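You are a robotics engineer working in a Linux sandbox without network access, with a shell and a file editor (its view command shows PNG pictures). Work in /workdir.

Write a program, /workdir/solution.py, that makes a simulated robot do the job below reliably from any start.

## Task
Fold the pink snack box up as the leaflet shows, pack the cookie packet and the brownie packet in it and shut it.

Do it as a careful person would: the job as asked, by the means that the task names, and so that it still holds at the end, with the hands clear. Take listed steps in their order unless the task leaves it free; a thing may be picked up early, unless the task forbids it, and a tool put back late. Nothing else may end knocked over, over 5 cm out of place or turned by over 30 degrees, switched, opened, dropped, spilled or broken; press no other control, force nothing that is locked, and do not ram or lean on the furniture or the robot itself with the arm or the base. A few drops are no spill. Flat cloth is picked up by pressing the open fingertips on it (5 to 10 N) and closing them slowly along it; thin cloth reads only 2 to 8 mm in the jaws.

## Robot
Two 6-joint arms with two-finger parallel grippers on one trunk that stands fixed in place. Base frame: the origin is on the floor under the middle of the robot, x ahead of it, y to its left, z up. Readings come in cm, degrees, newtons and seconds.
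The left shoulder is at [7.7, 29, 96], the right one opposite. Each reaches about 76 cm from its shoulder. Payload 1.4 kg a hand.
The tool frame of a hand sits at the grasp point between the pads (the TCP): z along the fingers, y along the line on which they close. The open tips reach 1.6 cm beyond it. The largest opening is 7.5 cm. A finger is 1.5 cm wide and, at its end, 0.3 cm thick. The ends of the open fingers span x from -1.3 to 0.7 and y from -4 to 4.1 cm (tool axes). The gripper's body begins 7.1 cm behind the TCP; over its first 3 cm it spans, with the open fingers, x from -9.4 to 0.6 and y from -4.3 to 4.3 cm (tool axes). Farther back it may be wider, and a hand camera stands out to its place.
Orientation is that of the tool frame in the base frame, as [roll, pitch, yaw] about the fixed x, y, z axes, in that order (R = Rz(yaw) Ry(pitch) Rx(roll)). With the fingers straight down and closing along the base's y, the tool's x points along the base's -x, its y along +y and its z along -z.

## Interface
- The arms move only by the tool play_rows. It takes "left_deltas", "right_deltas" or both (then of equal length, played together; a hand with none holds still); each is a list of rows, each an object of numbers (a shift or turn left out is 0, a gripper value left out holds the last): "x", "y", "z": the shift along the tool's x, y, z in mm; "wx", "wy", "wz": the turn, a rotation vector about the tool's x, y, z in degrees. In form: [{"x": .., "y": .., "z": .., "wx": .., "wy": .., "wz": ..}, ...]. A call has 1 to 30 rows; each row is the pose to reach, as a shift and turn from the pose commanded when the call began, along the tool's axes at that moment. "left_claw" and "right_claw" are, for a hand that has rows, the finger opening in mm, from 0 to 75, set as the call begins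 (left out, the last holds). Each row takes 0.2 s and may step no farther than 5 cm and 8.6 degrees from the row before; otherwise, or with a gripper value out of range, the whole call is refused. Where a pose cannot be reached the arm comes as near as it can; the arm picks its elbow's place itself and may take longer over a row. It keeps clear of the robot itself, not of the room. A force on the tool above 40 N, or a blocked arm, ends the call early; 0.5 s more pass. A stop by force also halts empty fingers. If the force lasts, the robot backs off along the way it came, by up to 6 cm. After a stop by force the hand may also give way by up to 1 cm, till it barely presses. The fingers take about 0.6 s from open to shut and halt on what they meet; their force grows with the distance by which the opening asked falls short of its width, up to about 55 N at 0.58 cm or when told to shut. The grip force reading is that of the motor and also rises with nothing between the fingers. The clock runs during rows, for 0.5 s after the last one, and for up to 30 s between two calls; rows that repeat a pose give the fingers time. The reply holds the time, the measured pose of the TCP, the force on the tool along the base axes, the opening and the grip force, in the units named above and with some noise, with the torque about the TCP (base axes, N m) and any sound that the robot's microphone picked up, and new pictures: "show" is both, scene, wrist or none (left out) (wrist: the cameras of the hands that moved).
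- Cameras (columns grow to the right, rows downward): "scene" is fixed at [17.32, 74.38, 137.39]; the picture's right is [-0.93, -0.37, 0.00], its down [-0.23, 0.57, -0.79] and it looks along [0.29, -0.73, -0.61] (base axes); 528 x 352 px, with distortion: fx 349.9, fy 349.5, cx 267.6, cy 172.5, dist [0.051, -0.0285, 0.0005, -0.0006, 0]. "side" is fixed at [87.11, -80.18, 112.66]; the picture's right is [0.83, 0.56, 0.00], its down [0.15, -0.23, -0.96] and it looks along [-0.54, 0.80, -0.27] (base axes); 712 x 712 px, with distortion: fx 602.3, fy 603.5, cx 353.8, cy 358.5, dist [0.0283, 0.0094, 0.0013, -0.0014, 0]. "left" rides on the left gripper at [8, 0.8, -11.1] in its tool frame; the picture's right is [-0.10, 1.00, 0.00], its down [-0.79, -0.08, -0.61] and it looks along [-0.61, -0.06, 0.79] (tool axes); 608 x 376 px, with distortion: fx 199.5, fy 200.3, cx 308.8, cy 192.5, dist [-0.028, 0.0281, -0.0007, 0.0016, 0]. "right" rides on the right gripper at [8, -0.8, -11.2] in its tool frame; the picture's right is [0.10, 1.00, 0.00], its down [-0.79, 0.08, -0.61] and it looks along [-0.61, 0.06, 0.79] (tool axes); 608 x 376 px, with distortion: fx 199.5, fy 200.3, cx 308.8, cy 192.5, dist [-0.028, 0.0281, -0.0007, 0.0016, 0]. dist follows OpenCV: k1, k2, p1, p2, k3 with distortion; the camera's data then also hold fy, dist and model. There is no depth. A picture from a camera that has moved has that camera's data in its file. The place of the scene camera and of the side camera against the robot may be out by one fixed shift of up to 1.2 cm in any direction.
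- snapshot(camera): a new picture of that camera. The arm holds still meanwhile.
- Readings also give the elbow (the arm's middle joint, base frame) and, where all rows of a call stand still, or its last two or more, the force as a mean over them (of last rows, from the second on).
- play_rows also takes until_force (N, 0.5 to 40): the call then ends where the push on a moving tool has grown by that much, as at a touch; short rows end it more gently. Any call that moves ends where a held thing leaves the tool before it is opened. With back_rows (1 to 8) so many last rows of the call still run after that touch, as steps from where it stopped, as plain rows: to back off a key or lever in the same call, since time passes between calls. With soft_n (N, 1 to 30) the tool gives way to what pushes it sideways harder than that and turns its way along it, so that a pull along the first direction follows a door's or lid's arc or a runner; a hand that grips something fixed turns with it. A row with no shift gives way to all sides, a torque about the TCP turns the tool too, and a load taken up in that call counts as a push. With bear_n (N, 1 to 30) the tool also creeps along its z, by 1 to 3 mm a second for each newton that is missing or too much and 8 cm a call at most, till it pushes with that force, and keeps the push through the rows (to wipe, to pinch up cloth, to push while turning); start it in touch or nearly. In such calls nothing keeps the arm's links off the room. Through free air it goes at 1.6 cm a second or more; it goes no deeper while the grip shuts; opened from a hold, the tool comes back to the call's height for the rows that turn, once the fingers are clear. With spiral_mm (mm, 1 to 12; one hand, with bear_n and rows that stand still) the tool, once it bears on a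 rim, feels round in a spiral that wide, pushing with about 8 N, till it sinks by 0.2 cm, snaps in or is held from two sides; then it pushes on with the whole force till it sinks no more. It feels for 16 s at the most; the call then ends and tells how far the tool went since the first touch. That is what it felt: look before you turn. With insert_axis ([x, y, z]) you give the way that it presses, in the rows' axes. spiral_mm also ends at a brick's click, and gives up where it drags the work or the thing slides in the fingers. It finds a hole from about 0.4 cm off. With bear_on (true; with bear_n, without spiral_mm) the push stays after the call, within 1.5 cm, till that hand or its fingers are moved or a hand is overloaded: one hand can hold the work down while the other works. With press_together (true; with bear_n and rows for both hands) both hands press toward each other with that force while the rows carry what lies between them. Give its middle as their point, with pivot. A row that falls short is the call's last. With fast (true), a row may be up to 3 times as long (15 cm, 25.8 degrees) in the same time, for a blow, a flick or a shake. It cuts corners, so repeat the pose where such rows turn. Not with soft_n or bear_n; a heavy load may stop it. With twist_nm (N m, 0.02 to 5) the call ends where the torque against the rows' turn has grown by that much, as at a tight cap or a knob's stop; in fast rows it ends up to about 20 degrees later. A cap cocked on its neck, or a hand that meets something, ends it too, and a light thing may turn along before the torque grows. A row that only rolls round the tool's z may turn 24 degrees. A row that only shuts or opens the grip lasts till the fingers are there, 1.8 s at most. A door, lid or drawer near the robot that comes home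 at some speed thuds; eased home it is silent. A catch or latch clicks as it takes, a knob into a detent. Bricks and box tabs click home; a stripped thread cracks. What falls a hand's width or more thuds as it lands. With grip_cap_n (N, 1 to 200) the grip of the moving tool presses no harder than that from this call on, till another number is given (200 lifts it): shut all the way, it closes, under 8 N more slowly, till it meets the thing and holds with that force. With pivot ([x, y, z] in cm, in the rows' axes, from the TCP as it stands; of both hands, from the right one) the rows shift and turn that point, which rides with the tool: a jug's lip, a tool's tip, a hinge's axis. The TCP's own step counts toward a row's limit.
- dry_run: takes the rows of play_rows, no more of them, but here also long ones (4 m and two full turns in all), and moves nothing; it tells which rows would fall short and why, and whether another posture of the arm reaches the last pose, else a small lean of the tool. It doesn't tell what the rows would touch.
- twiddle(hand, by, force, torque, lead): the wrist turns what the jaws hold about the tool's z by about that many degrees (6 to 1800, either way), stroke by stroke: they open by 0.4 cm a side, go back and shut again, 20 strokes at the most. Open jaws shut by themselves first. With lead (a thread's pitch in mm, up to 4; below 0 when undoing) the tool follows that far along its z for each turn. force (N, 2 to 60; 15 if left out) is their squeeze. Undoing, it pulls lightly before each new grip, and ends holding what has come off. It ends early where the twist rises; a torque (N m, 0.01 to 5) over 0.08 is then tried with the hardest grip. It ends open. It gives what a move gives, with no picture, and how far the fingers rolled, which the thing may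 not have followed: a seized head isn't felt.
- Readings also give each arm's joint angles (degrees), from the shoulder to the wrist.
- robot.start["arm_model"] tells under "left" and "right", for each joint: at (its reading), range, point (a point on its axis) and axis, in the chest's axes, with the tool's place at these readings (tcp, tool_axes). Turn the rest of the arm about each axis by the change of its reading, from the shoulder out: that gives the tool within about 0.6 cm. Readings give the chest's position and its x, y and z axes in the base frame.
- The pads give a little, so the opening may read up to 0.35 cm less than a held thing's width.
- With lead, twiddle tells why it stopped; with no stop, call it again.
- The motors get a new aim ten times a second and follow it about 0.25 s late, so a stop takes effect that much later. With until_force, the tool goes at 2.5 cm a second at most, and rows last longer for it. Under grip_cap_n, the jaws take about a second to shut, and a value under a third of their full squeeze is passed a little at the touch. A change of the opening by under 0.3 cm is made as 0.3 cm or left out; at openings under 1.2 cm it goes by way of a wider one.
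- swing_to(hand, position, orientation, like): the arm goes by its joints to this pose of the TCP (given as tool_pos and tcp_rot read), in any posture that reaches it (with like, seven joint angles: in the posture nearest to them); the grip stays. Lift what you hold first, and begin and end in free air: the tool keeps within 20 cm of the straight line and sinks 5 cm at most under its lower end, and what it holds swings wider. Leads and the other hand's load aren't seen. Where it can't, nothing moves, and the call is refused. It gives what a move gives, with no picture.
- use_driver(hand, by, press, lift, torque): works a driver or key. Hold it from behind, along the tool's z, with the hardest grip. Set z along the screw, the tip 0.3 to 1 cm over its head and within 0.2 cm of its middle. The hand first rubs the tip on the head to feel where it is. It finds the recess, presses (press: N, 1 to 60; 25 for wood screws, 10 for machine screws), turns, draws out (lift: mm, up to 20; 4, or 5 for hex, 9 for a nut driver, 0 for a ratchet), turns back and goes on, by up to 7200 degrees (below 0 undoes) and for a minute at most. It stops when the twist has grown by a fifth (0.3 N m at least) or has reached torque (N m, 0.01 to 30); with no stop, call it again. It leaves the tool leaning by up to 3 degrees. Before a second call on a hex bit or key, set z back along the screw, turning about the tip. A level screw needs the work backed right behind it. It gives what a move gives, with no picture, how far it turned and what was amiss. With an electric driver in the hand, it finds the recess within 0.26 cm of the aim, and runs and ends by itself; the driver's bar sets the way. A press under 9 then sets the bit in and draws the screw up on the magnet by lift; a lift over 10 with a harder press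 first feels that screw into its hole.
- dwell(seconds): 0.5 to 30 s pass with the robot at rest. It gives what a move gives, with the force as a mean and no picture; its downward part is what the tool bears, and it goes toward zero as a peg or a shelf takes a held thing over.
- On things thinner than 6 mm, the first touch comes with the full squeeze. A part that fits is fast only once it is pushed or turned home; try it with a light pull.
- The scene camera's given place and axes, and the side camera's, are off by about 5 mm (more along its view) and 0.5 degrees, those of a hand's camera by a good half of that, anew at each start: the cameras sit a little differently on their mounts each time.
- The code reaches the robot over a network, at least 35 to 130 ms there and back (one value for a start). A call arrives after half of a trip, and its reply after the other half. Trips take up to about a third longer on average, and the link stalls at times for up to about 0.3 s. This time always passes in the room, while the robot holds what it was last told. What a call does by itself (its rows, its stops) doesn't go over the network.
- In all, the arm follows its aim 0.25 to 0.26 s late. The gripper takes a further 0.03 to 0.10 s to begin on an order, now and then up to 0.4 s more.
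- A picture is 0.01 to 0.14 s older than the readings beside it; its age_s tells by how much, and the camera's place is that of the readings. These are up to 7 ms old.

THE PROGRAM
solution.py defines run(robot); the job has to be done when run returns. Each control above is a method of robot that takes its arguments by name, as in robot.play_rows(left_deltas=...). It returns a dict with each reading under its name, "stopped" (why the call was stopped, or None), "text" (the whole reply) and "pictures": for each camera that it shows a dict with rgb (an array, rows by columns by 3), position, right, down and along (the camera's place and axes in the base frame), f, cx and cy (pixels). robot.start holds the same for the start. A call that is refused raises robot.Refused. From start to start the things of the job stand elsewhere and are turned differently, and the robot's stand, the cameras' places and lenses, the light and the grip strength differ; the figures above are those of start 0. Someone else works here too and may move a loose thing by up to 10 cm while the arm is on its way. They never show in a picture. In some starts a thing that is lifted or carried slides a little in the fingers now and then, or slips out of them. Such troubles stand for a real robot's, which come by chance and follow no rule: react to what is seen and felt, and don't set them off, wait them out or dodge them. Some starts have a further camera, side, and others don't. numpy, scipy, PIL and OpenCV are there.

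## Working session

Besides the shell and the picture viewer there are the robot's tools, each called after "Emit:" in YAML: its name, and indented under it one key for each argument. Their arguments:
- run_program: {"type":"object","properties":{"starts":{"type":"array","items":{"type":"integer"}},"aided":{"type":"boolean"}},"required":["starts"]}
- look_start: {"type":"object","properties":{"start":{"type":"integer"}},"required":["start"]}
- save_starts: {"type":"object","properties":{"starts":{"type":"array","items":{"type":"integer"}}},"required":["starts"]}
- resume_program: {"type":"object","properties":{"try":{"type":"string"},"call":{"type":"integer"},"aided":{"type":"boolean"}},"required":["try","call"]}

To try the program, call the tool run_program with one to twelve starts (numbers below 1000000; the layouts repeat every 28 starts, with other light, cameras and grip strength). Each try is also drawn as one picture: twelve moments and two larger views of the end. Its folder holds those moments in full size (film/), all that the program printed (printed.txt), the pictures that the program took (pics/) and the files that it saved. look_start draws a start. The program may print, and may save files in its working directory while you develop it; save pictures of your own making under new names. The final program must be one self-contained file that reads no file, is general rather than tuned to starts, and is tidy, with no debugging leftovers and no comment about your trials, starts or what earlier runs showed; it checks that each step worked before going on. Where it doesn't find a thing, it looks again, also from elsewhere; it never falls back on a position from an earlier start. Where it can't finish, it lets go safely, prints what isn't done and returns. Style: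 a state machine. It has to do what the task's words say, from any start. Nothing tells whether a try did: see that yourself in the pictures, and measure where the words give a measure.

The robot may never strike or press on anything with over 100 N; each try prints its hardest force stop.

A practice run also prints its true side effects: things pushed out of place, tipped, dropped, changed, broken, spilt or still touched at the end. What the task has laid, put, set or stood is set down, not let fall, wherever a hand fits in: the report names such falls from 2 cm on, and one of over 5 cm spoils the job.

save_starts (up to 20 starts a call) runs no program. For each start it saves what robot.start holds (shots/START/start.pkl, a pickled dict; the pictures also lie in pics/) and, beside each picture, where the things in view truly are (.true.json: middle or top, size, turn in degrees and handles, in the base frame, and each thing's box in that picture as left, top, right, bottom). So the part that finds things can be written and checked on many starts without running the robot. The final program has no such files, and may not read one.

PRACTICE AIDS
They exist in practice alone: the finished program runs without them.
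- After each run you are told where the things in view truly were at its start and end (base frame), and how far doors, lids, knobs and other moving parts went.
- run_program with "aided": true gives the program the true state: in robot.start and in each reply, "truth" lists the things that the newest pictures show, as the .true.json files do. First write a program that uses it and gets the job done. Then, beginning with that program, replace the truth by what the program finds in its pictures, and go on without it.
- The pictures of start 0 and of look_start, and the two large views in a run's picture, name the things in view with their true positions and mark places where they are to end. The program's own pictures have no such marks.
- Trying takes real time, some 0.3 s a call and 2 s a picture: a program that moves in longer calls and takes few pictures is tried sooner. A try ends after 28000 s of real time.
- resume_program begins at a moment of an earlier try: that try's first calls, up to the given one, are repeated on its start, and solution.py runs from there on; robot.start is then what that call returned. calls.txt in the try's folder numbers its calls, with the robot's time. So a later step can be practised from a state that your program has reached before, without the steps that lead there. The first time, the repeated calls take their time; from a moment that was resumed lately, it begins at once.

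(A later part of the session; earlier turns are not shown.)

```bash
cd /workdir && grep -n "def \|^class " src/job.py && wc -l src/*.py
```

```text
9:def heading(azimuth, dip):
13:def azimuth(v):
17:def hands(azimuths, dips, roll=30):
22:def placed(point, R, at=TIP, force=ORIGIN):
27:def lowest(R):
33:def against(frames, push, angle, R):
47:def between(keys, values, at):
54:def cheapest(costs, links):
67:def span(a, b, size):
71:def ramp(angles, values):
80:def shoved(places):
102:class Job:
103:    def __init__(self, robot):
109:    def step(self, point, R, at=TIP, force=ORIGIN):
114:    def imagine(self, place=None, tip=None, **angles):
126:    def supposing(self, x):
139:    def frames(self, **changes):
142:    def level(self):
146:    def choose(self, side, options, other=None):
166:    def plan_push(self, side, push, keys, first=None):
207:    def push_step(self, push, angle, axes, loaded=False):
211:    def pusher(self, side, push, keys, first=None):
216:    def wait(self, seconds):
220:    def look(self, *cameras, otherwise=(), least=0.4, shift=2.8):
231:    def vantage(self, side, X, shows=None):
247:    def survey(self, side, names, otherwise=(), least=0.4):
258:    def press(self, side, step, force, above=2.5):
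265:    def unpress(self, side):
269:    def shut_on(self, side, name):
275:    def grip_pose(self, side):
278:    def carry(self, states, speed=5.0, turn=25.0, riders=(), grips=None):
290:    def let_go(self, *sides, opening=2.5, back=5.5):
297:    def begin(self):
301:    def find_blank(self):
320:    def calibrate(self):
339:    def map_table(self):
356:    def park(self, *sides):
361:    def ear_step(self, ear, axes, angle, inside=0.0, below=0.0, force=ORIGIN):
369:    def ear_pinches(self, ear):
372:    def handle_cost(self, ear):
379:    def plan_ear(self):
408:    def lift_ear(self):
444:    def plan_shoves(self):
465:    def shove_blank(self):
494:    def crowding(self, places, x, margin):
506:    def places(self, yaw, slope, x, margin):
517:    def way_to(self, yaw, slope, x=None, margin=1.2, worth=1.0):
526:    def way(self, goal, x):
537:    def is_at(self, place):
540:    def pinches(self, name, depths, places, leans):
548:    def take(self, side, name, G, opening=PINCH_OPENING, depth=3.0):
564:    def fixed(self):
568:    def take_side(self, side, states):
574:    def flat_place(self):
579:    def tipped(self, place, tip, front, back=2.0):
585:    def place_blank(self):
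629:    def fork(state, force):
633:    def prop_lid(self):
656:    def raise_front(self):
684:    def hold_down(self, side, points, states, force, above=2.5):
692:    def raise_back(self):
717:    def set_back(self):
741:    def hold(self, side, force=7.0):
745:    def plan_grip(self, side, name, places, states, opening):
754:    def take_front(self):
763:        def scoop(a, before=0.0, force=0.0):
782:    def slide(self, holder, way, *riders):
792:    def make_room(self, side, plan, enough=2.0):
813:    def fold_ear(self, side, ear, top, seconds):
834:    def fold_ears(self):
845:    def feel_front(self, side):
851:    def straighten(self, side, angle=88.0):
859:    def hand_over(self):
868:    def square_back(self):
883:    def rolled(self, s):
888:    def bent(self, name, angle):
895:    def roll_axes(self, roll, lean):
901:    def rolling(self, roll, angle, force=0.0):
914:    def roll_poses(self, roll, angles, force):
917:    def roll_over(self, rolls, angles, force, lift=0.0):
928:    def fold_side(self):
936:        def raising(roll, lean, a, loaded=False):
940:        def beside(roll, lean):
943:        def plan():
987:    def lock_side(self):
992:        def squeeze(path, force, opening=0):
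1028:    def place_box(self):
1053:    def mind_snacks(self, *others):
1058:    def note(self, name, T):
1065:    def lying(self, T):
1072:    def spot(self, name, view):
1082:    def find_snack(self, name):
1098:    def plan_snack(self, name):
1116:    def take_snack(self):
1145:    def set_down(self, side, step):
1154:    def put_snack(self):
1184:    def through(self, **angles):
1189:    def hand_at(self, side, x):
1193:    def pinch_poses(self, name, G, states, others, opening):
1198:    def turn_flaps(self, *legs):
1206:    def fold_wings(self):
1228:    def crease_wings(self):
1261:    def unroll(self, side, roll):
1272:    def fold_tuck(self):
1296:    def hold_ridge(self, states, force):
1309:    def closing(self, lid, tuck):
1313:    def lower_lid(self):
1329:    def expect_lid(self, lid, tuck):
1337:    def straddle(self, R, place, lid, tuck, bend=0.0):
1348:    def tuck_in(self):
1377:    def press_lid(self):
1393:    def check_lid(self):
1408:    def finish(self):
1414:    def withdraw(self):
1427:    def take_stock(self):
1450:    def next_step(self):
1468:    def give_up(self):
1482:    def advance(self, state):
   383 src/arm.py
   131 src/dev.py
    25 src/dev0.py
     8 src/devv.py
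  1536 src/job.py
   140 src/kin.py
   183 src/model.py
    67 src/rig0.py
   492 src/see.py
  2965 total
```

```bash
cd /workdir && sed -n 1,140p src/job.py
```

```text
# ---------------------------------------------------------------- choosing poses
ORIGIN = np.zeros(3)
PINCH_OPENING = 2.6
CORNERS = np.insert(OUTLINE[0], 2, 0, 1)


def heading(azimuth, dip):
    return np.array([cos(dip) * cos(azimuth), cos(dip) * sin(azimuth), -sin(dip)])


def azimuth(v):
    return math.degrees(math.atan2(v[1], v[0]))


def hands(azimuths, dips, roll=30):
    """Tool axes with the fingers pointing each of these ways, at every roll."""
    return [aim(heading(a, d), heading(a, d - 90)) @ rot(UP, r) for a in azimuths for d in dips for r in range(0, 360, roll)]


def placed(point, R, at=TIP, force=ORIGIN):
    """The step with these axes that has this point of the tool at that point."""
    return Step(pose(R, point - R @ at), force, at)


def lowest(R):
    """The part of the shut fingertips that meets a level surface first."""
    x, y = np.clip(-R[2, :2] / 0.15, -1, 1)
    return np.array([0.75 * x - 0.05, 0.3 * y, 1.6])


def against(frames, push, angle, R):
    """The step at which a finger, its tip behind the push's point, just touches the panels' outside."""
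    *point, force = (value(angle) if callable(value) else value for value in (*push.point, push.force))
    ks = [NAMES.index(n) for n in push.panels]
    F, balls = frames[ks[0]], hand_balls(push.opening)[:FINGER_BALLS]
    finger = -math.copysign(1, R[:, 1] @ F[:3, 2])
    step = placed(apply(F, (*point, 0)), R, TIP + (0, finger * push.opening / 2, 0), F[:3, 2] * force)
    balls = balls[balls[:, 1] * finger > 0] if push.opening else balls
    P = apply(inv(F) @ step.T, balls[:, :3])
    beside = np.maximum((P[:, :2] @ FENCES[ks, :, :2].transpose(0, 2, 1) + FENCES[ks, None, :, 2]).max(-1).min(0), 0)
    over = beside < balls[:, 3]
    return step.moved(-F[:3, 2] * (P[over, 2] + np.sqrt(balls[over, 3] ** 2 - beside[over] ** 2)).max())


def between(keys, values, at):
    """The tool axes at this place between the keys."""
    k = np.interp(at, keys, np.arange(len(keys)))
    i = min(int(k), len(keys) - 2)
    return blend(pose(values[i]), pose(values[i + 1]), k - i)[:3, :3]


def cheapest(costs, links):
    """The cheapest way to pick one of each layer, and what it costs."""
    total, before = costs[0], []
    for cost, link in zip(costs[1:], links):
        ways = total[:, None] + link
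        total = cost + ways.min(0)
        before.append(ways.argmin(0))
    chain = [int(total.argmin())]
    for best in before[::-1]:
        chain.insert(0, int(best[chain[0]]))
    return chain, total.min()


def span(a, b, size):
    return np.linspace(a, b, max(2, math.ceil(abs(b - a) / size) + 1))


def ramp(angles, values):
    return lambda angle: np.interp(angle, angles, values)


# Shoves of the flat blank: a point on a straight edge, the azimuth of the push on the blank, and its length.
SHOVES = [(complex(s * u, v), 90 + s * (inward - 90) + slant, length) for s in (1, -1) for slant in (-20, 0, 20) for length in (5, 10, 15)
          for u, v, inward in ((2.5, -11.5, 90), (6.5, -11.5, 90), (19.9, 0, 180), (12.1, 19, 180), (3, 28, -90), (18, 5.8, -90), (18, -5.8, 90))]


def shoved(places):
    """For each of these places and each shove, the places that the sliding blank takes, and the fingertip's as x + iy."""
    point, way, length = (np.array(column)[:, None] for column in zip(*SHOVES))
    lever, force = point - BLANK_MIDDLE, np.exp(1j * np.radians(way))
    rate = (lever.conj() * force).imag / BLANK_RADIUS ** 2 + 1e-6
    turn = rate * length / np.abs(force + 1j * rate * lever) * np.linspace(0, 1, 5)
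    shift = (BLANK_MIDDLE + 1j * force / rate) * (1 - np.exp(1j * turn))
    before = np.exp(1j * np.radians(places[:, 2, None, None]))
    middle = (places[:, :2] @ (1, 1j))[:, None, None] + before * shift
    return np.stack([middle.real, middle.imag, places[:, 2, None, None] + np.degrees(turn)], -1), middle + before * np.exp(1j * turn) * point


# What is pushed, where, the box's state at each angle, and how hard. With an opening, the panel lies between the
# fingers. Sway lists other angles that the back wall may take meanwhile.
Push = collections.namedtuple('Push', 'panels point state force opening sway', defaults=[0.0, ()])
# A flap that is rolled over: where along its crease, the hand's tilt along it, the camera's side and the first lean.
Roll = collections.namedtuple('Roll', 'flap place tilt camera lean')
# A packet in a hand: the hand's pose on it, its pose to come in the box, and the step at which it was taken.
Cargo = collections.namedtuple('Cargo', 'side name grip slot source')


# ---------------------------------------------------------------- the job
class Job:
    def __init__(self, robot):
        self.rig = Rig(robot)
        self.world = self.rig.world
        self.grips, self.snacks, self.packed, self.views, self.sights, self.locked = {}, {}, {}, [], [], []
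        self.visits, self.cargo, self.roll, self.felt_shut = collections.Counter(), None, None, False

    def step(self, point, R, at=TIP, force=ORIGIN):
        """A step given in the box's frame."""
        B = self.world.box()
        return placed(apply(B, point), B[:3, :3] @ R, np.asarray(at, float), B[:3, :3] @ force)

    def imagine(self, place=None, tip=None, **angles):
        """The estimate as it would be with the box placed, tipped or folded otherwise."""
        x = self.world.x.copy()
        if place is not None:
            x[World.PLACE] = place
        if tip is not None:
            x[World.TIP] = tip
        for name, angle in angles.items():
            x[self.world.index(name)] = angle
        return x

    @contextlib.contextmanager
    def supposing(self, x):
        """Plan as if the box, with the hands that grip it, were in this state."""
        real = self.world.x, {arm: arm.supposed for arm in self.rig.arms.values()}
        for side, name in self.grips.items():
            self.rig.arms[side].supposed = self.world.frames(x)[NAMES.index(name)] @ self.grip_pose(side)
        self.world.x = x
        try:
            yield
        finally:
            self.world.x = real[0]
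            for arm, T in real[1].items():
                arm.supposed = T

    def frames(self, **changes):
        return self.world.frames(self.imagine(**changes))
```

```bash
cd /workdir && sed -n 140,296p src/job.py
```

```text
        return self.world.frames(self.imagine(**changes))

    def level(self):
        """The axes of the box as it would stand flat on the table."""
        return rot(UP, self.world.x[World.PLACE][2])

    def choose(self, side, options, other=None):
        """Of options (cost, poses, result) the result with the least cost and trouble, and that sum."""
        other = self.rig.arms[OTHER[side]].balls() if other is None else other
        strain = self.rig.arms[side].strain
        bounded = [(cost + max(strain(T) for T, *_ in poses), cost, poses, result) for cost, poses, result in options]
        best, least = None, np.inf
        for bound, cost, poses, result in sorted(bounded, key=lambda option: option[0]):
            if bound >= least:
                break
            worst = 0.0
            for T, opening, frames, *near in poses:
                worst = max(worst, self.rig.trouble(side, T, opening, frames, *near or [other]))
                if cost + worst >= least:
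                    break
            else:
                best, least = result, cost + worst
                chosen = poses  #D
        explain(self, side, least, chosen, other)  #D
        return best, least

    def plan_push(self, side, push, keys, first=None):
        """Tool axes for a push at these angles, so that the arm has room all the way and turns little; and the trouble."""
        arm, other, level = self.rig.arms[side], self.rig.arms[OTHER[side]].balls(), self.level()
        lids, on_lid = [self.frames(back=a) for a in push.sway], CARRIES[NAMES.index('lid')][:, None, None]
        trouble = lambda step, frames: self.rig.trouble(side, step.T, push.opening, [frames] + [np.where(on_lid, F, frames) for F in lids], other)
        layers, costs, joints = [], [], []
        for angle in keys:
            frames, options = self.world.frames(push.state(angle)), []
            normal = frames[NAMES.index(push.panels[0])][:3, 2]
            for R in [first] if first is not None and not layers else PUSH_AXES:
                _, across, facing = normal @ level @ R
                if facing > -0.5 and (abs(across) > 0.65 or not push.opening) or R is first:
                    step = against(frames, push, angle, level @ R)
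                    cost = (max(-facing - (0.2 if push.opening else 0.1), facing - 0.75 - 0.25 * abs(normal[2]), 0) / 0.4) ** 2
                    cost += step.force @ step.force * (1 - facing ** 2) / 40
                    options.append((arm.strain(step.T), cost, step, R, np.sign(across) * push.opening))
            options.sort(key=lambda option: option[0])
            options = options[:max(20, sum(option[0] < 1.5 for option in options))]
            entering = not layers and not push.opening
            costs.append(np.array([cost + max(trouble(step, frames), entering and trouble(step.back(ENTRY), frames))
                                   for _, cost, step, _, _ in options]))
            joints.append([(*solve_arm(side, step.T)[0] * (1, 1, 1, 1, 1, 0.7), 100 * finger) for _, _, step, _, finger in options])
            layers.append([option[3] for option in options])
        links, tried = [(cdist(a, b) / 70) ** 2 for a, b in zip(joints, joints[1:])], {}
        for _ in range(150):
            chain, total = cheapest(costs, links)
            axes = [layer[i] for layer, i in zip(layers, chain)]
            new = [link for link in zip(itertools.count(), chain, chain[1:]) if link not in tried]
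            for k, i, j in new:
                worst = max(trouble(self.push_step(push, a, between(keys, axes, a)), self.world.frames(push.state(a)))
                            for a in np.linspace(keys[k], keys[k + 1], 5)[1:-1])
                tried[k, i, j] = extra = max(2 * worst - costs[k][i] - costs[k + 1][j], 0)
                links[k][i, j] += extra
                if extra > 1:
                    links[k] += 0.1 * extra * np.outer(*(np.exp(-(cdist(q, [q[n]])[:, 0] / 40) ** 2) for q, n in zip(joints[k:], (i, j))))
            if not new:
                break
        explain(self, side, total, [(self.push_step(push, a, between(keys, axes, a)).T, push.opening, self.world.frames(push.state(a))) for a in span(keys[0], keys[-1], 7)], other)  #D
        poses = [(self.push_step(push, a, between(keys, axes, a)), self.world.frames(push.state(a))) for a in span(keys[0], keys[-1], 7)]
        return axes, max(itertools.starmap(trouble, poses + [(poses[0][0].back(ENTRY), poses[0][1])] * (not push.opening)))

    def push_step(self, push, angle, axes, loaded=False):
        step = against(self.world.frames(push.state(angle)), push, angle, self.level() @ axes)
        return step if loaded else step.pushing(ORIGIN)

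    def pusher(self, side, push, keys, first=None):
        """A function that gives the steps of this push from one angle to another; only a rising one bears its force."""
        axes = self.make_room(side, lambda: self.plan_push(side, push, keys, first))
        return lambda a, b: [self.push_step(push, c, between(keys, axes, c), b > a) for c in span(a, b, 7)]

    def wait(self, seconds):
        for part in np.diff(span(0, seconds, 30)):
            self.rig.take(self.rig.robot.dwell(seconds=max(float(part), 0.5)))

    def look(self, *cameras, otherwise=(), least=0.4, shift=2.8):
        """Bring the estimate up to date; gives the share of the box's edges that show where they should."""
        before = apply(self.world.box(), CORNERS)
        fit, self.views = self.rig.look(*cameras, otherwise=otherwise)
        report(self.rig, fit, self.views)  #D
        if fit['seen'].sum() < ENOUGH_SEEN:
            return 0.0
        need(fit['share'] >= least, 'the box is not as it should be')
        need(np.abs(apply(self.world.box(), CORNERS) - before)[:, :2].max() < shift, 'the box has shifted')
        return fit['share']

    def vantage(self, side, X, shows=None):
        """Bring this hand's camera to where it sees these points; shows(eye) tells which of them it would see well."""
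        rig, frames = self.rig, self.world.frames()
        arm, other = rig.arms[side], rig.arms[OTHER[side]].balls()
        middle, lens, options = X.mean(0), self.world.lens[side][:3, 3], []
        now = solve_arm(side, arm.goal.T)[0]
        for R in hands(range(0, 360, 45), (80, 62, 45), 45):
            eye = middle - R @ (-0.25, 0, 0.97) * 23
            T = pose(R, eye - R @ lens)
            if arm.strain(T) < 0.5:
                seen = (first_hit(frames, eye, X)[1] > 0.96) * ~hidden(other, eye, X) * (shows(eye) if shows else 1)
                turn = np.linalg.norm((solve_arm(side, T)[0] - now) * SWEEP)
                options.append((3 * (1 - seen.mean()) + (turn / 60) ** 2 + R[2, 2] + 1, [(T, arm.opening, frames)], T))
        if options:
            rig.travel(side, self.choose(side, options)[0])

    def survey(self, side, names, otherwise=(), least=0.4):
        """Look at these panels from where they show well."""
        mine = np.nonzero(np.isin(RIM_PANEL, [NAMES.index(n) for n in names]))[0][::3]
        F = self.world.frames()[RIM_PANEL[mine]]
        X = np.einsum('nij,nj->ni', F[:, :3, :3], RIM_POINT[mine]) + F[:, :3, 3]
        self.vantage(side, X, lambda eye: np.minimum(np.abs(((X - eye) * F[:, :3, 2]).sum(1)) / 7, 1))
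        held = self.grips or any(arm.goal.force.any() for arm in self.rig.arms.values())
        share = self.look(side, otherwise=otherwise, least=least, shift=2.8 if held else np.inf)
        need(share > 0, 'too little of the box shows')

    # ------------------------------------------------------------ holding
    def press(self, side, step, force, above=2.5):
        """Hold the card down with the shut fingertips."""
        self.rig.travel(side, step.moved(above * UP), 0)
        self.rig.settle(side, 0.25)
        self.rig.move({side: [step.moved(0.2 * UP).pushing(-1.5 * UP), step.pushing(-force * UP)]}, speed=3.5)
        brief(self.rig, side, 'press')  #D

    def unpress(self, side):
        free = self.rig.arms[side].goal.pushing(ORIGIN)
        self.rig.move({side: [free, free.moved(2.5 * UP)]}, speed=6)

    def shut_on(self, side, name):
        self.rig.move({}, claws={side: 0}, rest=2, grip_cap_n=200)
        brief(self.rig, side, 'shut')  #D
        self.grips[side] = name
        need(self.rig.arms[side].opening > 0.1, 'the fingers have missed the card')

    def grip_pose(self, side):
        return inv(self.world.frames()[NAMES.index(self.grips[side])]) @ self.rig.arms[side].pose()

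    def carry(self, states, speed=5.0, turn=25.0, riders=(), grips=None):
        """Take the panels that the hands grip through these states of the box."""
        frames, grips = [self.world.frames(x) for x in states], grips or {side: self.grip_pose(side) for side in self.grips}
        paths = {side: [Step(F[NAMES.index(self.grips[side])] @ G, at=ORIGIN) for F in frames] for side, G in grips.items()}
        for side in riders:
            goal = self.rig.arms[side].goal
            paths[side] = [Step(F[0] @ inv(self.world.box()) @ goal.T, goal.force, goal.at) for F in frames]
        self.rig.move(paths, speed, turn)
        self.world.suppose(states[-1])
        for side in grips: brief(self.rig, side, 'carried')  #D
        need(all(self.rig.arms[side].opening > 0.1 for side in grips), 'the card has slipped out of the fingers')

    def let_go(self, *sides, opening=2.5, back=5.5):
        self.rig.insist({}, claws=dict.fromkeys(sides, opening), grip_cap_n=200)
        self.rig.insist({side: self.rig.arms[side].goal.back(back) for side in sides}, speed=6)
        for side in sides:
            self.grips.pop(side, None)

    # ------------------------------------------------------------ getting to know the table
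```

```bash
cd /workdir && sed -n 740,1052p src/job.py
```

```text
    def hold(self, side, force=7.0):
        """Press the gripped box onto the table."""
        self.rig.move({side: self.rig.arms[side].goal.pushing(-force * UP)})

    def plan_grip(self, side, name, places, states, opening):
        """The best of the ways to take this wall from above, given states that the box is to go through; and its cost."""
        k, options = NAMES.index(name), []
        frames = [self.world.frames(x) for x in states]
        for G, _, v, lean in self.pinches(name, (4.0 if name == 'front' else 4.8,), places, [SIDE[side] * a for a in (15, 25, 35, 45)]):
            poses = [(F[k] @ G, opening, F) for F in frames] + [(frames[0][k] @ G @ pose(None, (0, 0, -5)), opening, frames[0])]
            options.append((((abs(lean) - 35) / 25) ** 2 + 0.1 * (5 - abs(v)), poses, G))
        return self.choose(side, options)

    def take_front(self):
        """With the base held down, the right hand pushes the front wall upright with one finger and shuts on it."""
        rig, rest = self.rig, self.world.angle('front')
        upright = self.imagine(front=90)
        if not rig.arms['left'].goal.force.any():
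            self.hold_down('left', FLAP_POINTS, [self.world.x, upright], 14)
        G = self.plan_grip('right', 'front', (4, 5), [upright], SCOOP_OPENING)[0]
        top = Step(self.world.frames(upright)[NAMES.index('front')] @ G, at=ORIGIN)

        def scoop(a, before=0.0, force=0.0):
            shift = (0, SCOOP_OPENING / 2 - WALL * cos(a) - CARD / 2 - before, min(WALL * sin(a) - 4.0, 0))
            return top.moved(self.level() @ shift).pushing(self.level() @ (0, force * sin(a), force * cos(a)))
        rig.travel('right', scoop(rest, 1.2).back(6.5), SCOOP_OPENING)
        self.look('right')
        top = Step(self.frames(front=90)[NAMES.index('front')] @ G, at=ORIGIN)
        rest = self.world.angle('front')
        rig.move({'right': scoop(rest, 1.0)}, speed=5)
        rig.move({'right': [scoop(a, 0, 3.0) for a in span(rest, 65, 5)]}, speed=3)
        brief(rig, 'right', 'scooped')  #D
        self.shut_on('right', 'front')
        rig.move({'right': top})
        self.unpress('left')
        self.world.expect(3.0, front=90)
        self.world.loosen(0.4, 1.5)
        self.look('left', 'right')
        return 'fold_ears'

    # ------------------------------------------------------------ ears and side walls
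    def slide(self, holder, way, *riders):
        """Slide the held box along this way; the riders keep their poses on it."""
        if self.is_at(way[-1]):
            return
        self.hold(holder, 0)
        self.carry([self.imagine(place) for place in way], speed=7, riders=riders)
        self.hold(holder)
        self.world.loosen(0.5, 2)
        self.look(holder, *riders)

    def make_room(self, side, plan, enough=2.0):
        """Give this hand's plan. Where it has trouble, the other hand first slides the box to a better place."""
        holder, (result, trouble) = OTHER[side], plan()
        if trouble < enough or self.grips.get(holder) not in ('front', 'outerL', 'outerR'):
            return result
        goals, crowding, cost = self.places(*WALL_YAW, self.world.x, 1.2)
        cost, tried, i = cost / 3 + 4 * crowding, [(trouble - 0.3, 0, result)], 0
        while min(tried)[0] > enough and len(tried) < 9:
            cost += min(trouble, 5) * np.exp(-np.square((goals - goals[i]) / (5, 7, 11)).sum(1))
            i = cost.argmin()
            with self.supposing(self.imagine(goals[i])):
                result, trouble = plan()
                trouble = max(trouble, self.rig.trouble(holder, self.rig.arms[holder].pose(), 0.3, self.world.frames(), FAR_AWAY))
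            tried.append((trouble + crowding[i] + 1e-3 * len(tried), i, result))
        print('room', *[f'{goals[i].round().astype(int)} {t:.1f}' for t, i, _ in tried])  #D
        _, i, result = min(tried)
        if i:
            self.park(side)
            self.slide(holder, self.way(goals[i], self.world.x))
        return result

    def fold_ear(self, side, ear, top, seconds):
        """Sweep an ear round far beyond square, so that it springs back to square."""
        rig, s = self.rig, SIGN[ear[-1]]
        point = ramp((40, 120), (s * 12.2, s * 12.8)), 8.3 * (1 if 'b' in ear else -1)
        push = Push((ear,), point, lambda a: self.imagine(**{ear: a}), 1.2, sway=(81, 92))
        first = self.world.angle(ear) - 15
        steps = self.pusher(side, push, span(first, top, 45))
        rig.travel(side, steps(first, first)[0].back(ENTRY), 0)
        self.look(side)
        rig.move({side: steps(first, first)[0]}, speed=6)
        rig.move({side: steps(first, top)}, speed=6)
        brief(rig, side, 'swept')  #D
        self.wait(seconds)
        rig.move({side: steps(top, 70)}, speed=7, turn=40)
        self.world.expect(8.0, **{ear: 92})
        if 'b' in ear:
            self.world.expect(6.0, back=72)
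        self.world.loosen(0.3, 1)
        self.survey(side, (ear,))
        brief(rig, side, 'rest')  #D

    def fold_ears(self):
        """While one hand holds the front wall, the other folds in the two ears on its side."""
        holder = next(iter(self.grips))
        side = OTHER[holder]
        for ear in ('ear_b' + side[0].upper(), 'ear_f' + side[0].upper()):
            for _ in range(2):
                if self.world.angle(ear) < EAR_DONE:
                    self.fold_ear(side, ear, 158, 4)
            need(self.world.angle(ear) > EAR_DONE - 5, 'an ear does not stay folded in')
        return 'hand_over' if side == 'left' else 'square_back'

    def feel_front(self, side):
        """Take the front wall's angle from the tilt of the fingers that hold it."""
        _, y, z = self.level().T @ self.rig.arms[side].pose()[:3, 1]
        self.world.expect(1.0, front=math.degrees(math.acos(z * np.sign(y))) - 1)
        return self.world.angle('front')

    def straighten(self, side, angle=88.0):
        """Turn the held front wall nearly upright. Leaning either way, it or its ear is in the side wall's way."""
        for _ in range(2):
            if abs(self.feel_front(side) - angle) > 1.5:
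                self.carry([self.imagine(front=angle + 0.5)])
                self.hold(side)
        self.feel_front(side)

    def hand_over(self):
        self.feel_front('right')
        G = self.make_room('left', lambda: self.plan_grip('left', 'front', (-3, -4, -5), [self.world.x, self.rolled(1)], PINCH_OPENING))
        self.take('left', 'front', G)
        self.hold('right', 0)
        self.let_go('right')
        self.hold('left')
        return 'fold_ears'

    def square_back(self):
        """Folding the ears leaves the back wall leaning out; push it upright again."""
        rig, first = self.rig, self.world.angle('back') - 6
        lean = Push(('lid', 'wingR'), (6.0, 17.5), lambda a: self.imagine(back=a, lid=0), ramp((80, 95), (0.4, 1.0)))
        push = self.pusher('right', lean, (first, BACK_SQUARE))
        start = push(first, first)[0]
        rig.travel('right', start.back(ENTRY), 0)
        rig.move({'right': start}, speed=8)
        rig.move({'right': push(first, BACK_SQUARE)}, speed=4, rest=5)
        brief(rig, 'right', 'squared')  #D
        rig.move({'right': push(BACK_SQUARE, 76)}, speed=4)
        brief(rig, 'right', 'left')  #D
        self.world.expect(1.5, back=88.5, lid=1)
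        return 'fold_side'

    def rolled(self, s):
        """The box rolled about its other side's crease, so that the flap on this side is off the table."""
        other = {'outer' + ('L' if s > 0 else 'R'): ROLL} if self.world.angle('outer' + ('L' if s > 0 else 'R')) < 45 else {}
        return self.imagine(tip=(0, -s * ROLL, HALF_X * sin(ROLL)), **other)

    def bent(self, name, angle):
        """The estimate with this flap bent so far; an inner wall shares the bend with its wall's top."""
        if name.startswith('inner'):
            top = min(0.75 * angle, 25 + 0.4 * angle, 65)
            return self.imagine(**{'outer' + name[-1]: 90, 'top' + name[-1]: top, name: angle - top})
        return self.imagine(**{name: angle})

    def roll_axes(self, roll, lean):
        """The tool axes that straddle a flap's crease, in the frame of the panel that carries it."""
        k = NAMES.index(roll.flap)
        along, out = np.abs(AXIS[k]), -cross(AXIS[k], UP)
        return rot(AXIS[k], -lean) @ aim(sin(roll.tilt) * along - cos(roll.tilt) * out, roll.camera * along)

    def rolling(self, roll, angle, force=0.0):
        """The step and opening at which one fingertip bends a flap so far while the other is behind its wall."""
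        k, frames = NAMES.index(roll.flap), self.world.frames(self.bent(roll.flap, angle))
        inner = roll.flap.startswith('inner')
        wall, flap = frames[NAMES.index('outer' + roll.flap[-1] if inner else 'lid')], frames[k]
        lever = 3.8 if inner else np.interp(angle, (75, 120), (3.6, 3.0))
        point = PIVOT[k] + roll.place * np.abs(AXIS[k]) - lever * cross(AXIS[k], UP)
        tip = apply(flap, point - (CARD / 2 + 0.45 * max(cos(angle), 0)) * UP)
        opening = max(apply(inv(wall), tip)[2], 0) + np.interp(angle, (100, 140, 180), (1.0, 0.3, 0.05))
        R = self.roll_axes(roll, np.interp(angle, (0, 80), (roll.lean, 0)))
        at = np.array([0, np.sign(R[2, 1]) * opening / 2, 1.6])
        return placed(tip, wall[:3, :3] @ R, at, force * flap[:3, 2]), opening

    def roll_poses(self, roll, angles, force):
        return [(*self.rolling(roll, a, force), self.world.frames(self.bent(roll.flap, a))) for a in angles]

    def roll_over(self, rolls, angles, force, lift=0.0):
        """Roll flaps over their creases and squeeze them against the panels that carry them."""
        rig = self.rig
        for angle in angles:
            steps, openings = zip(*(self.rolling(roll, angle, force) for roll in rolls.values()))
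            rig.insist(dict(zip(rolls, steps)), claws=dict(zip(rolls, openings)), speed=4)
            for side in rolls: brief(rig, side, f'roll {angle}')  #D
        steps = {side: self.rolling(roll, 180)[0].moved(lift * UP) for side, roll in rolls.items()}
        rig.insist(steps, claws=dict.fromkeys(rolls, 0), speed=1.5, rest=3, grip_cap_n=20)
        for side in rolls: brief(rig, side, 'shut')  #D

    def fold_side(self):
        """Push a side flap upright, roll its inner wall over the ears and squeeze it home."""
        rig, holder = self.rig, next(iter(self.grips))
        side = OTHER[holder]
        s, S = SIDE[side], side[0].upper()
        outer, inner = 'outer' + S, 'inner' + S
        flap = Push((inner,), (s * 18.4, 0), lambda a: self.imagine(**{outer: a}), 1.4)

        def raising(roll, lean, a, loaded=False):
            R = rot((0, -s, 0), 90) @ self.roll_axes(roll, np.interp(a, (20, 90), (lean, roll.lean)))
            return self.push_step(flap._replace(point=(s * 18.4, roll.place)), a, R, loaded)

        def beside(roll, lean):
            return raising(roll, lean, 20).moved(self.level() @ (s * 3.3, 0, 0.6))

        def plan():
            options = []
            for tilt, v, lean in itertools.product((22, 30, 38, 46), (0, -1), (50, 40, 32)):
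                roll = Roll(inner, v, tilt, -1, 22)
                with self.supposing(self.imagine(goal, back=90.5)):
                    poses = [(*p, rig.arms[holder].balls()) for p in self.roll_poses(roll, (0, 50, 110, 175), 3.5)]
                poses += [(raising(roll, lean, a).T, 0, self.frames(**{outer: a})) for a in (20, 55)]
                poses += [(beside(roll, lean).back(distance), 0, self.world.frames()) for distance in (0, 2)]
                options.append((tilt / 100 - 0.1 * v + (50 - lean) / 40, poses, (roll, lean)))
            return self.choose(side, options)
        goal = self.way_to(*WALL_YAW, self.imagine(**{outer: 90}), 2.5)[-1] if side == 'right' else None
        roll, lean = self.make_room(side, plan)
        print('side', roll, lean)  #D
        rig.travel(side, beside(roll, lean).back(2), 0)
        self.look(side)
        self.hold(holder, 0)
        flat, grips = self.world.x.copy(), {holder: self.grip_pose(holder)}
        deep = lambda a, loaded: raising(roll, lean, a, loaded).moved(self.level() @ (-s * np.interp(a, (20, 60), (0.7, 0)), 0, 0))
        way_under = [beside(roll, lean), deep(20, False)]
        self.carry([self.rolled(s)], grips=grips)
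        rig.move({side: way_under}, speed=5)
        brief(rig, side, 'under')  #D
        self.carry([flat], grips=grips)
        self.hold(holder, 8)
        rig.move({side: [deep(a, True) for a in span(20, 88, 7)]}, speed=6)
        brief(rig, side, 'outer')  #D
        if side == 'right':
            self.straighten(holder)
        missed = self.imagine()
        self.world.expect(4.0, **{outer: 83})
        self.world.expect(3.0, **{'top' + S: 5, inner: 5})
        self.world.loosen(0.4, 1.2)
        self.look(holder, side, otherwise=[missed])
        if self.world.angle(outer) < 60:
            return 'fold_side'
        if side == 'right':
            self.slide(holder, self.way(goal, self.world.x), side)
            self.straighten(holder)
        rig.clicks = 0
        self.roll_over({side: roll}, WALL_KEYS, 3.3, 0.7)
        self.world.suppose(self.bent(inner, 180))
        self.grips[side], self.roll = outer, roll
        return 'lock_side'

    def lock_side(self):
        """Squeeze the inner wall home and draw it down, so that its tabs click into their slots."""
        rig, (holder, side) = self.rig, self.grips
        home, S = rig.arms[side].goal.pushing(ORIGIN), side[0].upper()

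        def squeeze(path, force, opening=0):
            rig.insist({side: path}, claws={side: opening}, speed=2, rest=3, grip_cap_n=force)
            brief(rig, side, f'lock {force}')  #D
        for attempt, (grip, pull) in enumerate(((6, 11), (10, 16), (4, 9), (8, 14), (14, 22))):
            if attempt:
                squeeze(home.moved(-0.9 * UP), 25)
                squeeze(home, 25, 1.8)
                if side == 'right':
                    self.straighten(holder, (86, 90, 85, 92)[attempt - 1])
            if rig.clicks < 2:
                squeeze(home, 200 if rig.arms[side].opening > 1.1 else 25)
            if rig.arms[side].opening < 0.5:
                self.let_go(side, back=7)
                raise Setback('a side wall has slipped from the fingers')
            if rig.clicks < 2:
                squeeze([home.pushing(-3 * UP), home.moved(-0.7 * UP).pushing(-pull * UP)], grip)
            if rig.clicks >= 2:
                break
        else:
            print('The tabs of a side wall do not click home')
            for step, opening in (self.rolling(self.roll, angle) for angle in (140, 100, 50)):
                squeeze(step, 200, opening)
            self.let_go(side, opening=WIDE_OPENING)
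            return 'give_up'
        squeeze(home.moved(-0.7 * UP), 30)
        squeeze(home.moved(-0.5 * UP), 200, 2.6)
        self.locked.append(S)
        self.world.expect(0.2, **{n + S: angle for n, angle in LOCKED.items()})
        self.world.expect(2.0 if side == 'right' else 0.2, front=88.5, back=88.5)
        self.world.loosen(0.4, 1.5)
        squeeze(home, 200)
        self.hold(holder, 0)
        self.let_go(holder, back=7)
        self.hold(side)
        return 'fold_side' if side == 'right' else 'place_box'

    def place_box(self):
        """Slide the open box by its left wall to where it is to be packed and shut."""
        loose, ways = [name for name in SNACKS if name not in self.packed], []
        for margin in (2.5, 5, 8, 11) if loose else (1.2,):
            way = self.way_to(*LID_YAW, margin=margin, worth=1 if self.grips else 4)
            with self.supposing(self.imagine(way[-1])):
                cost = max((self.plan_snack(name)[1] for name in loose), default=0)
            ways.append((cost + margin / 10, way))
            if cost < 2:
                break
        self.mind_snacks()
        way = min(ways, key=operator.itemgetter(0))[1]
        if not self.is_at(way[-1]):
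            self.park('right')
            if not self.grips:
                self.take_side('left', [self.imagine(way[-1])])
            self.slide('left', way)
        if self.grips:
            self.hold('left', 0)
            self.let_go('left', back=7)
            self.world.loosen(0.4, 1.5)
            self.look('left')
        return 'take_snack' if loose else 'fold_wings'

    # ------------------------------------------------------------ packing
```

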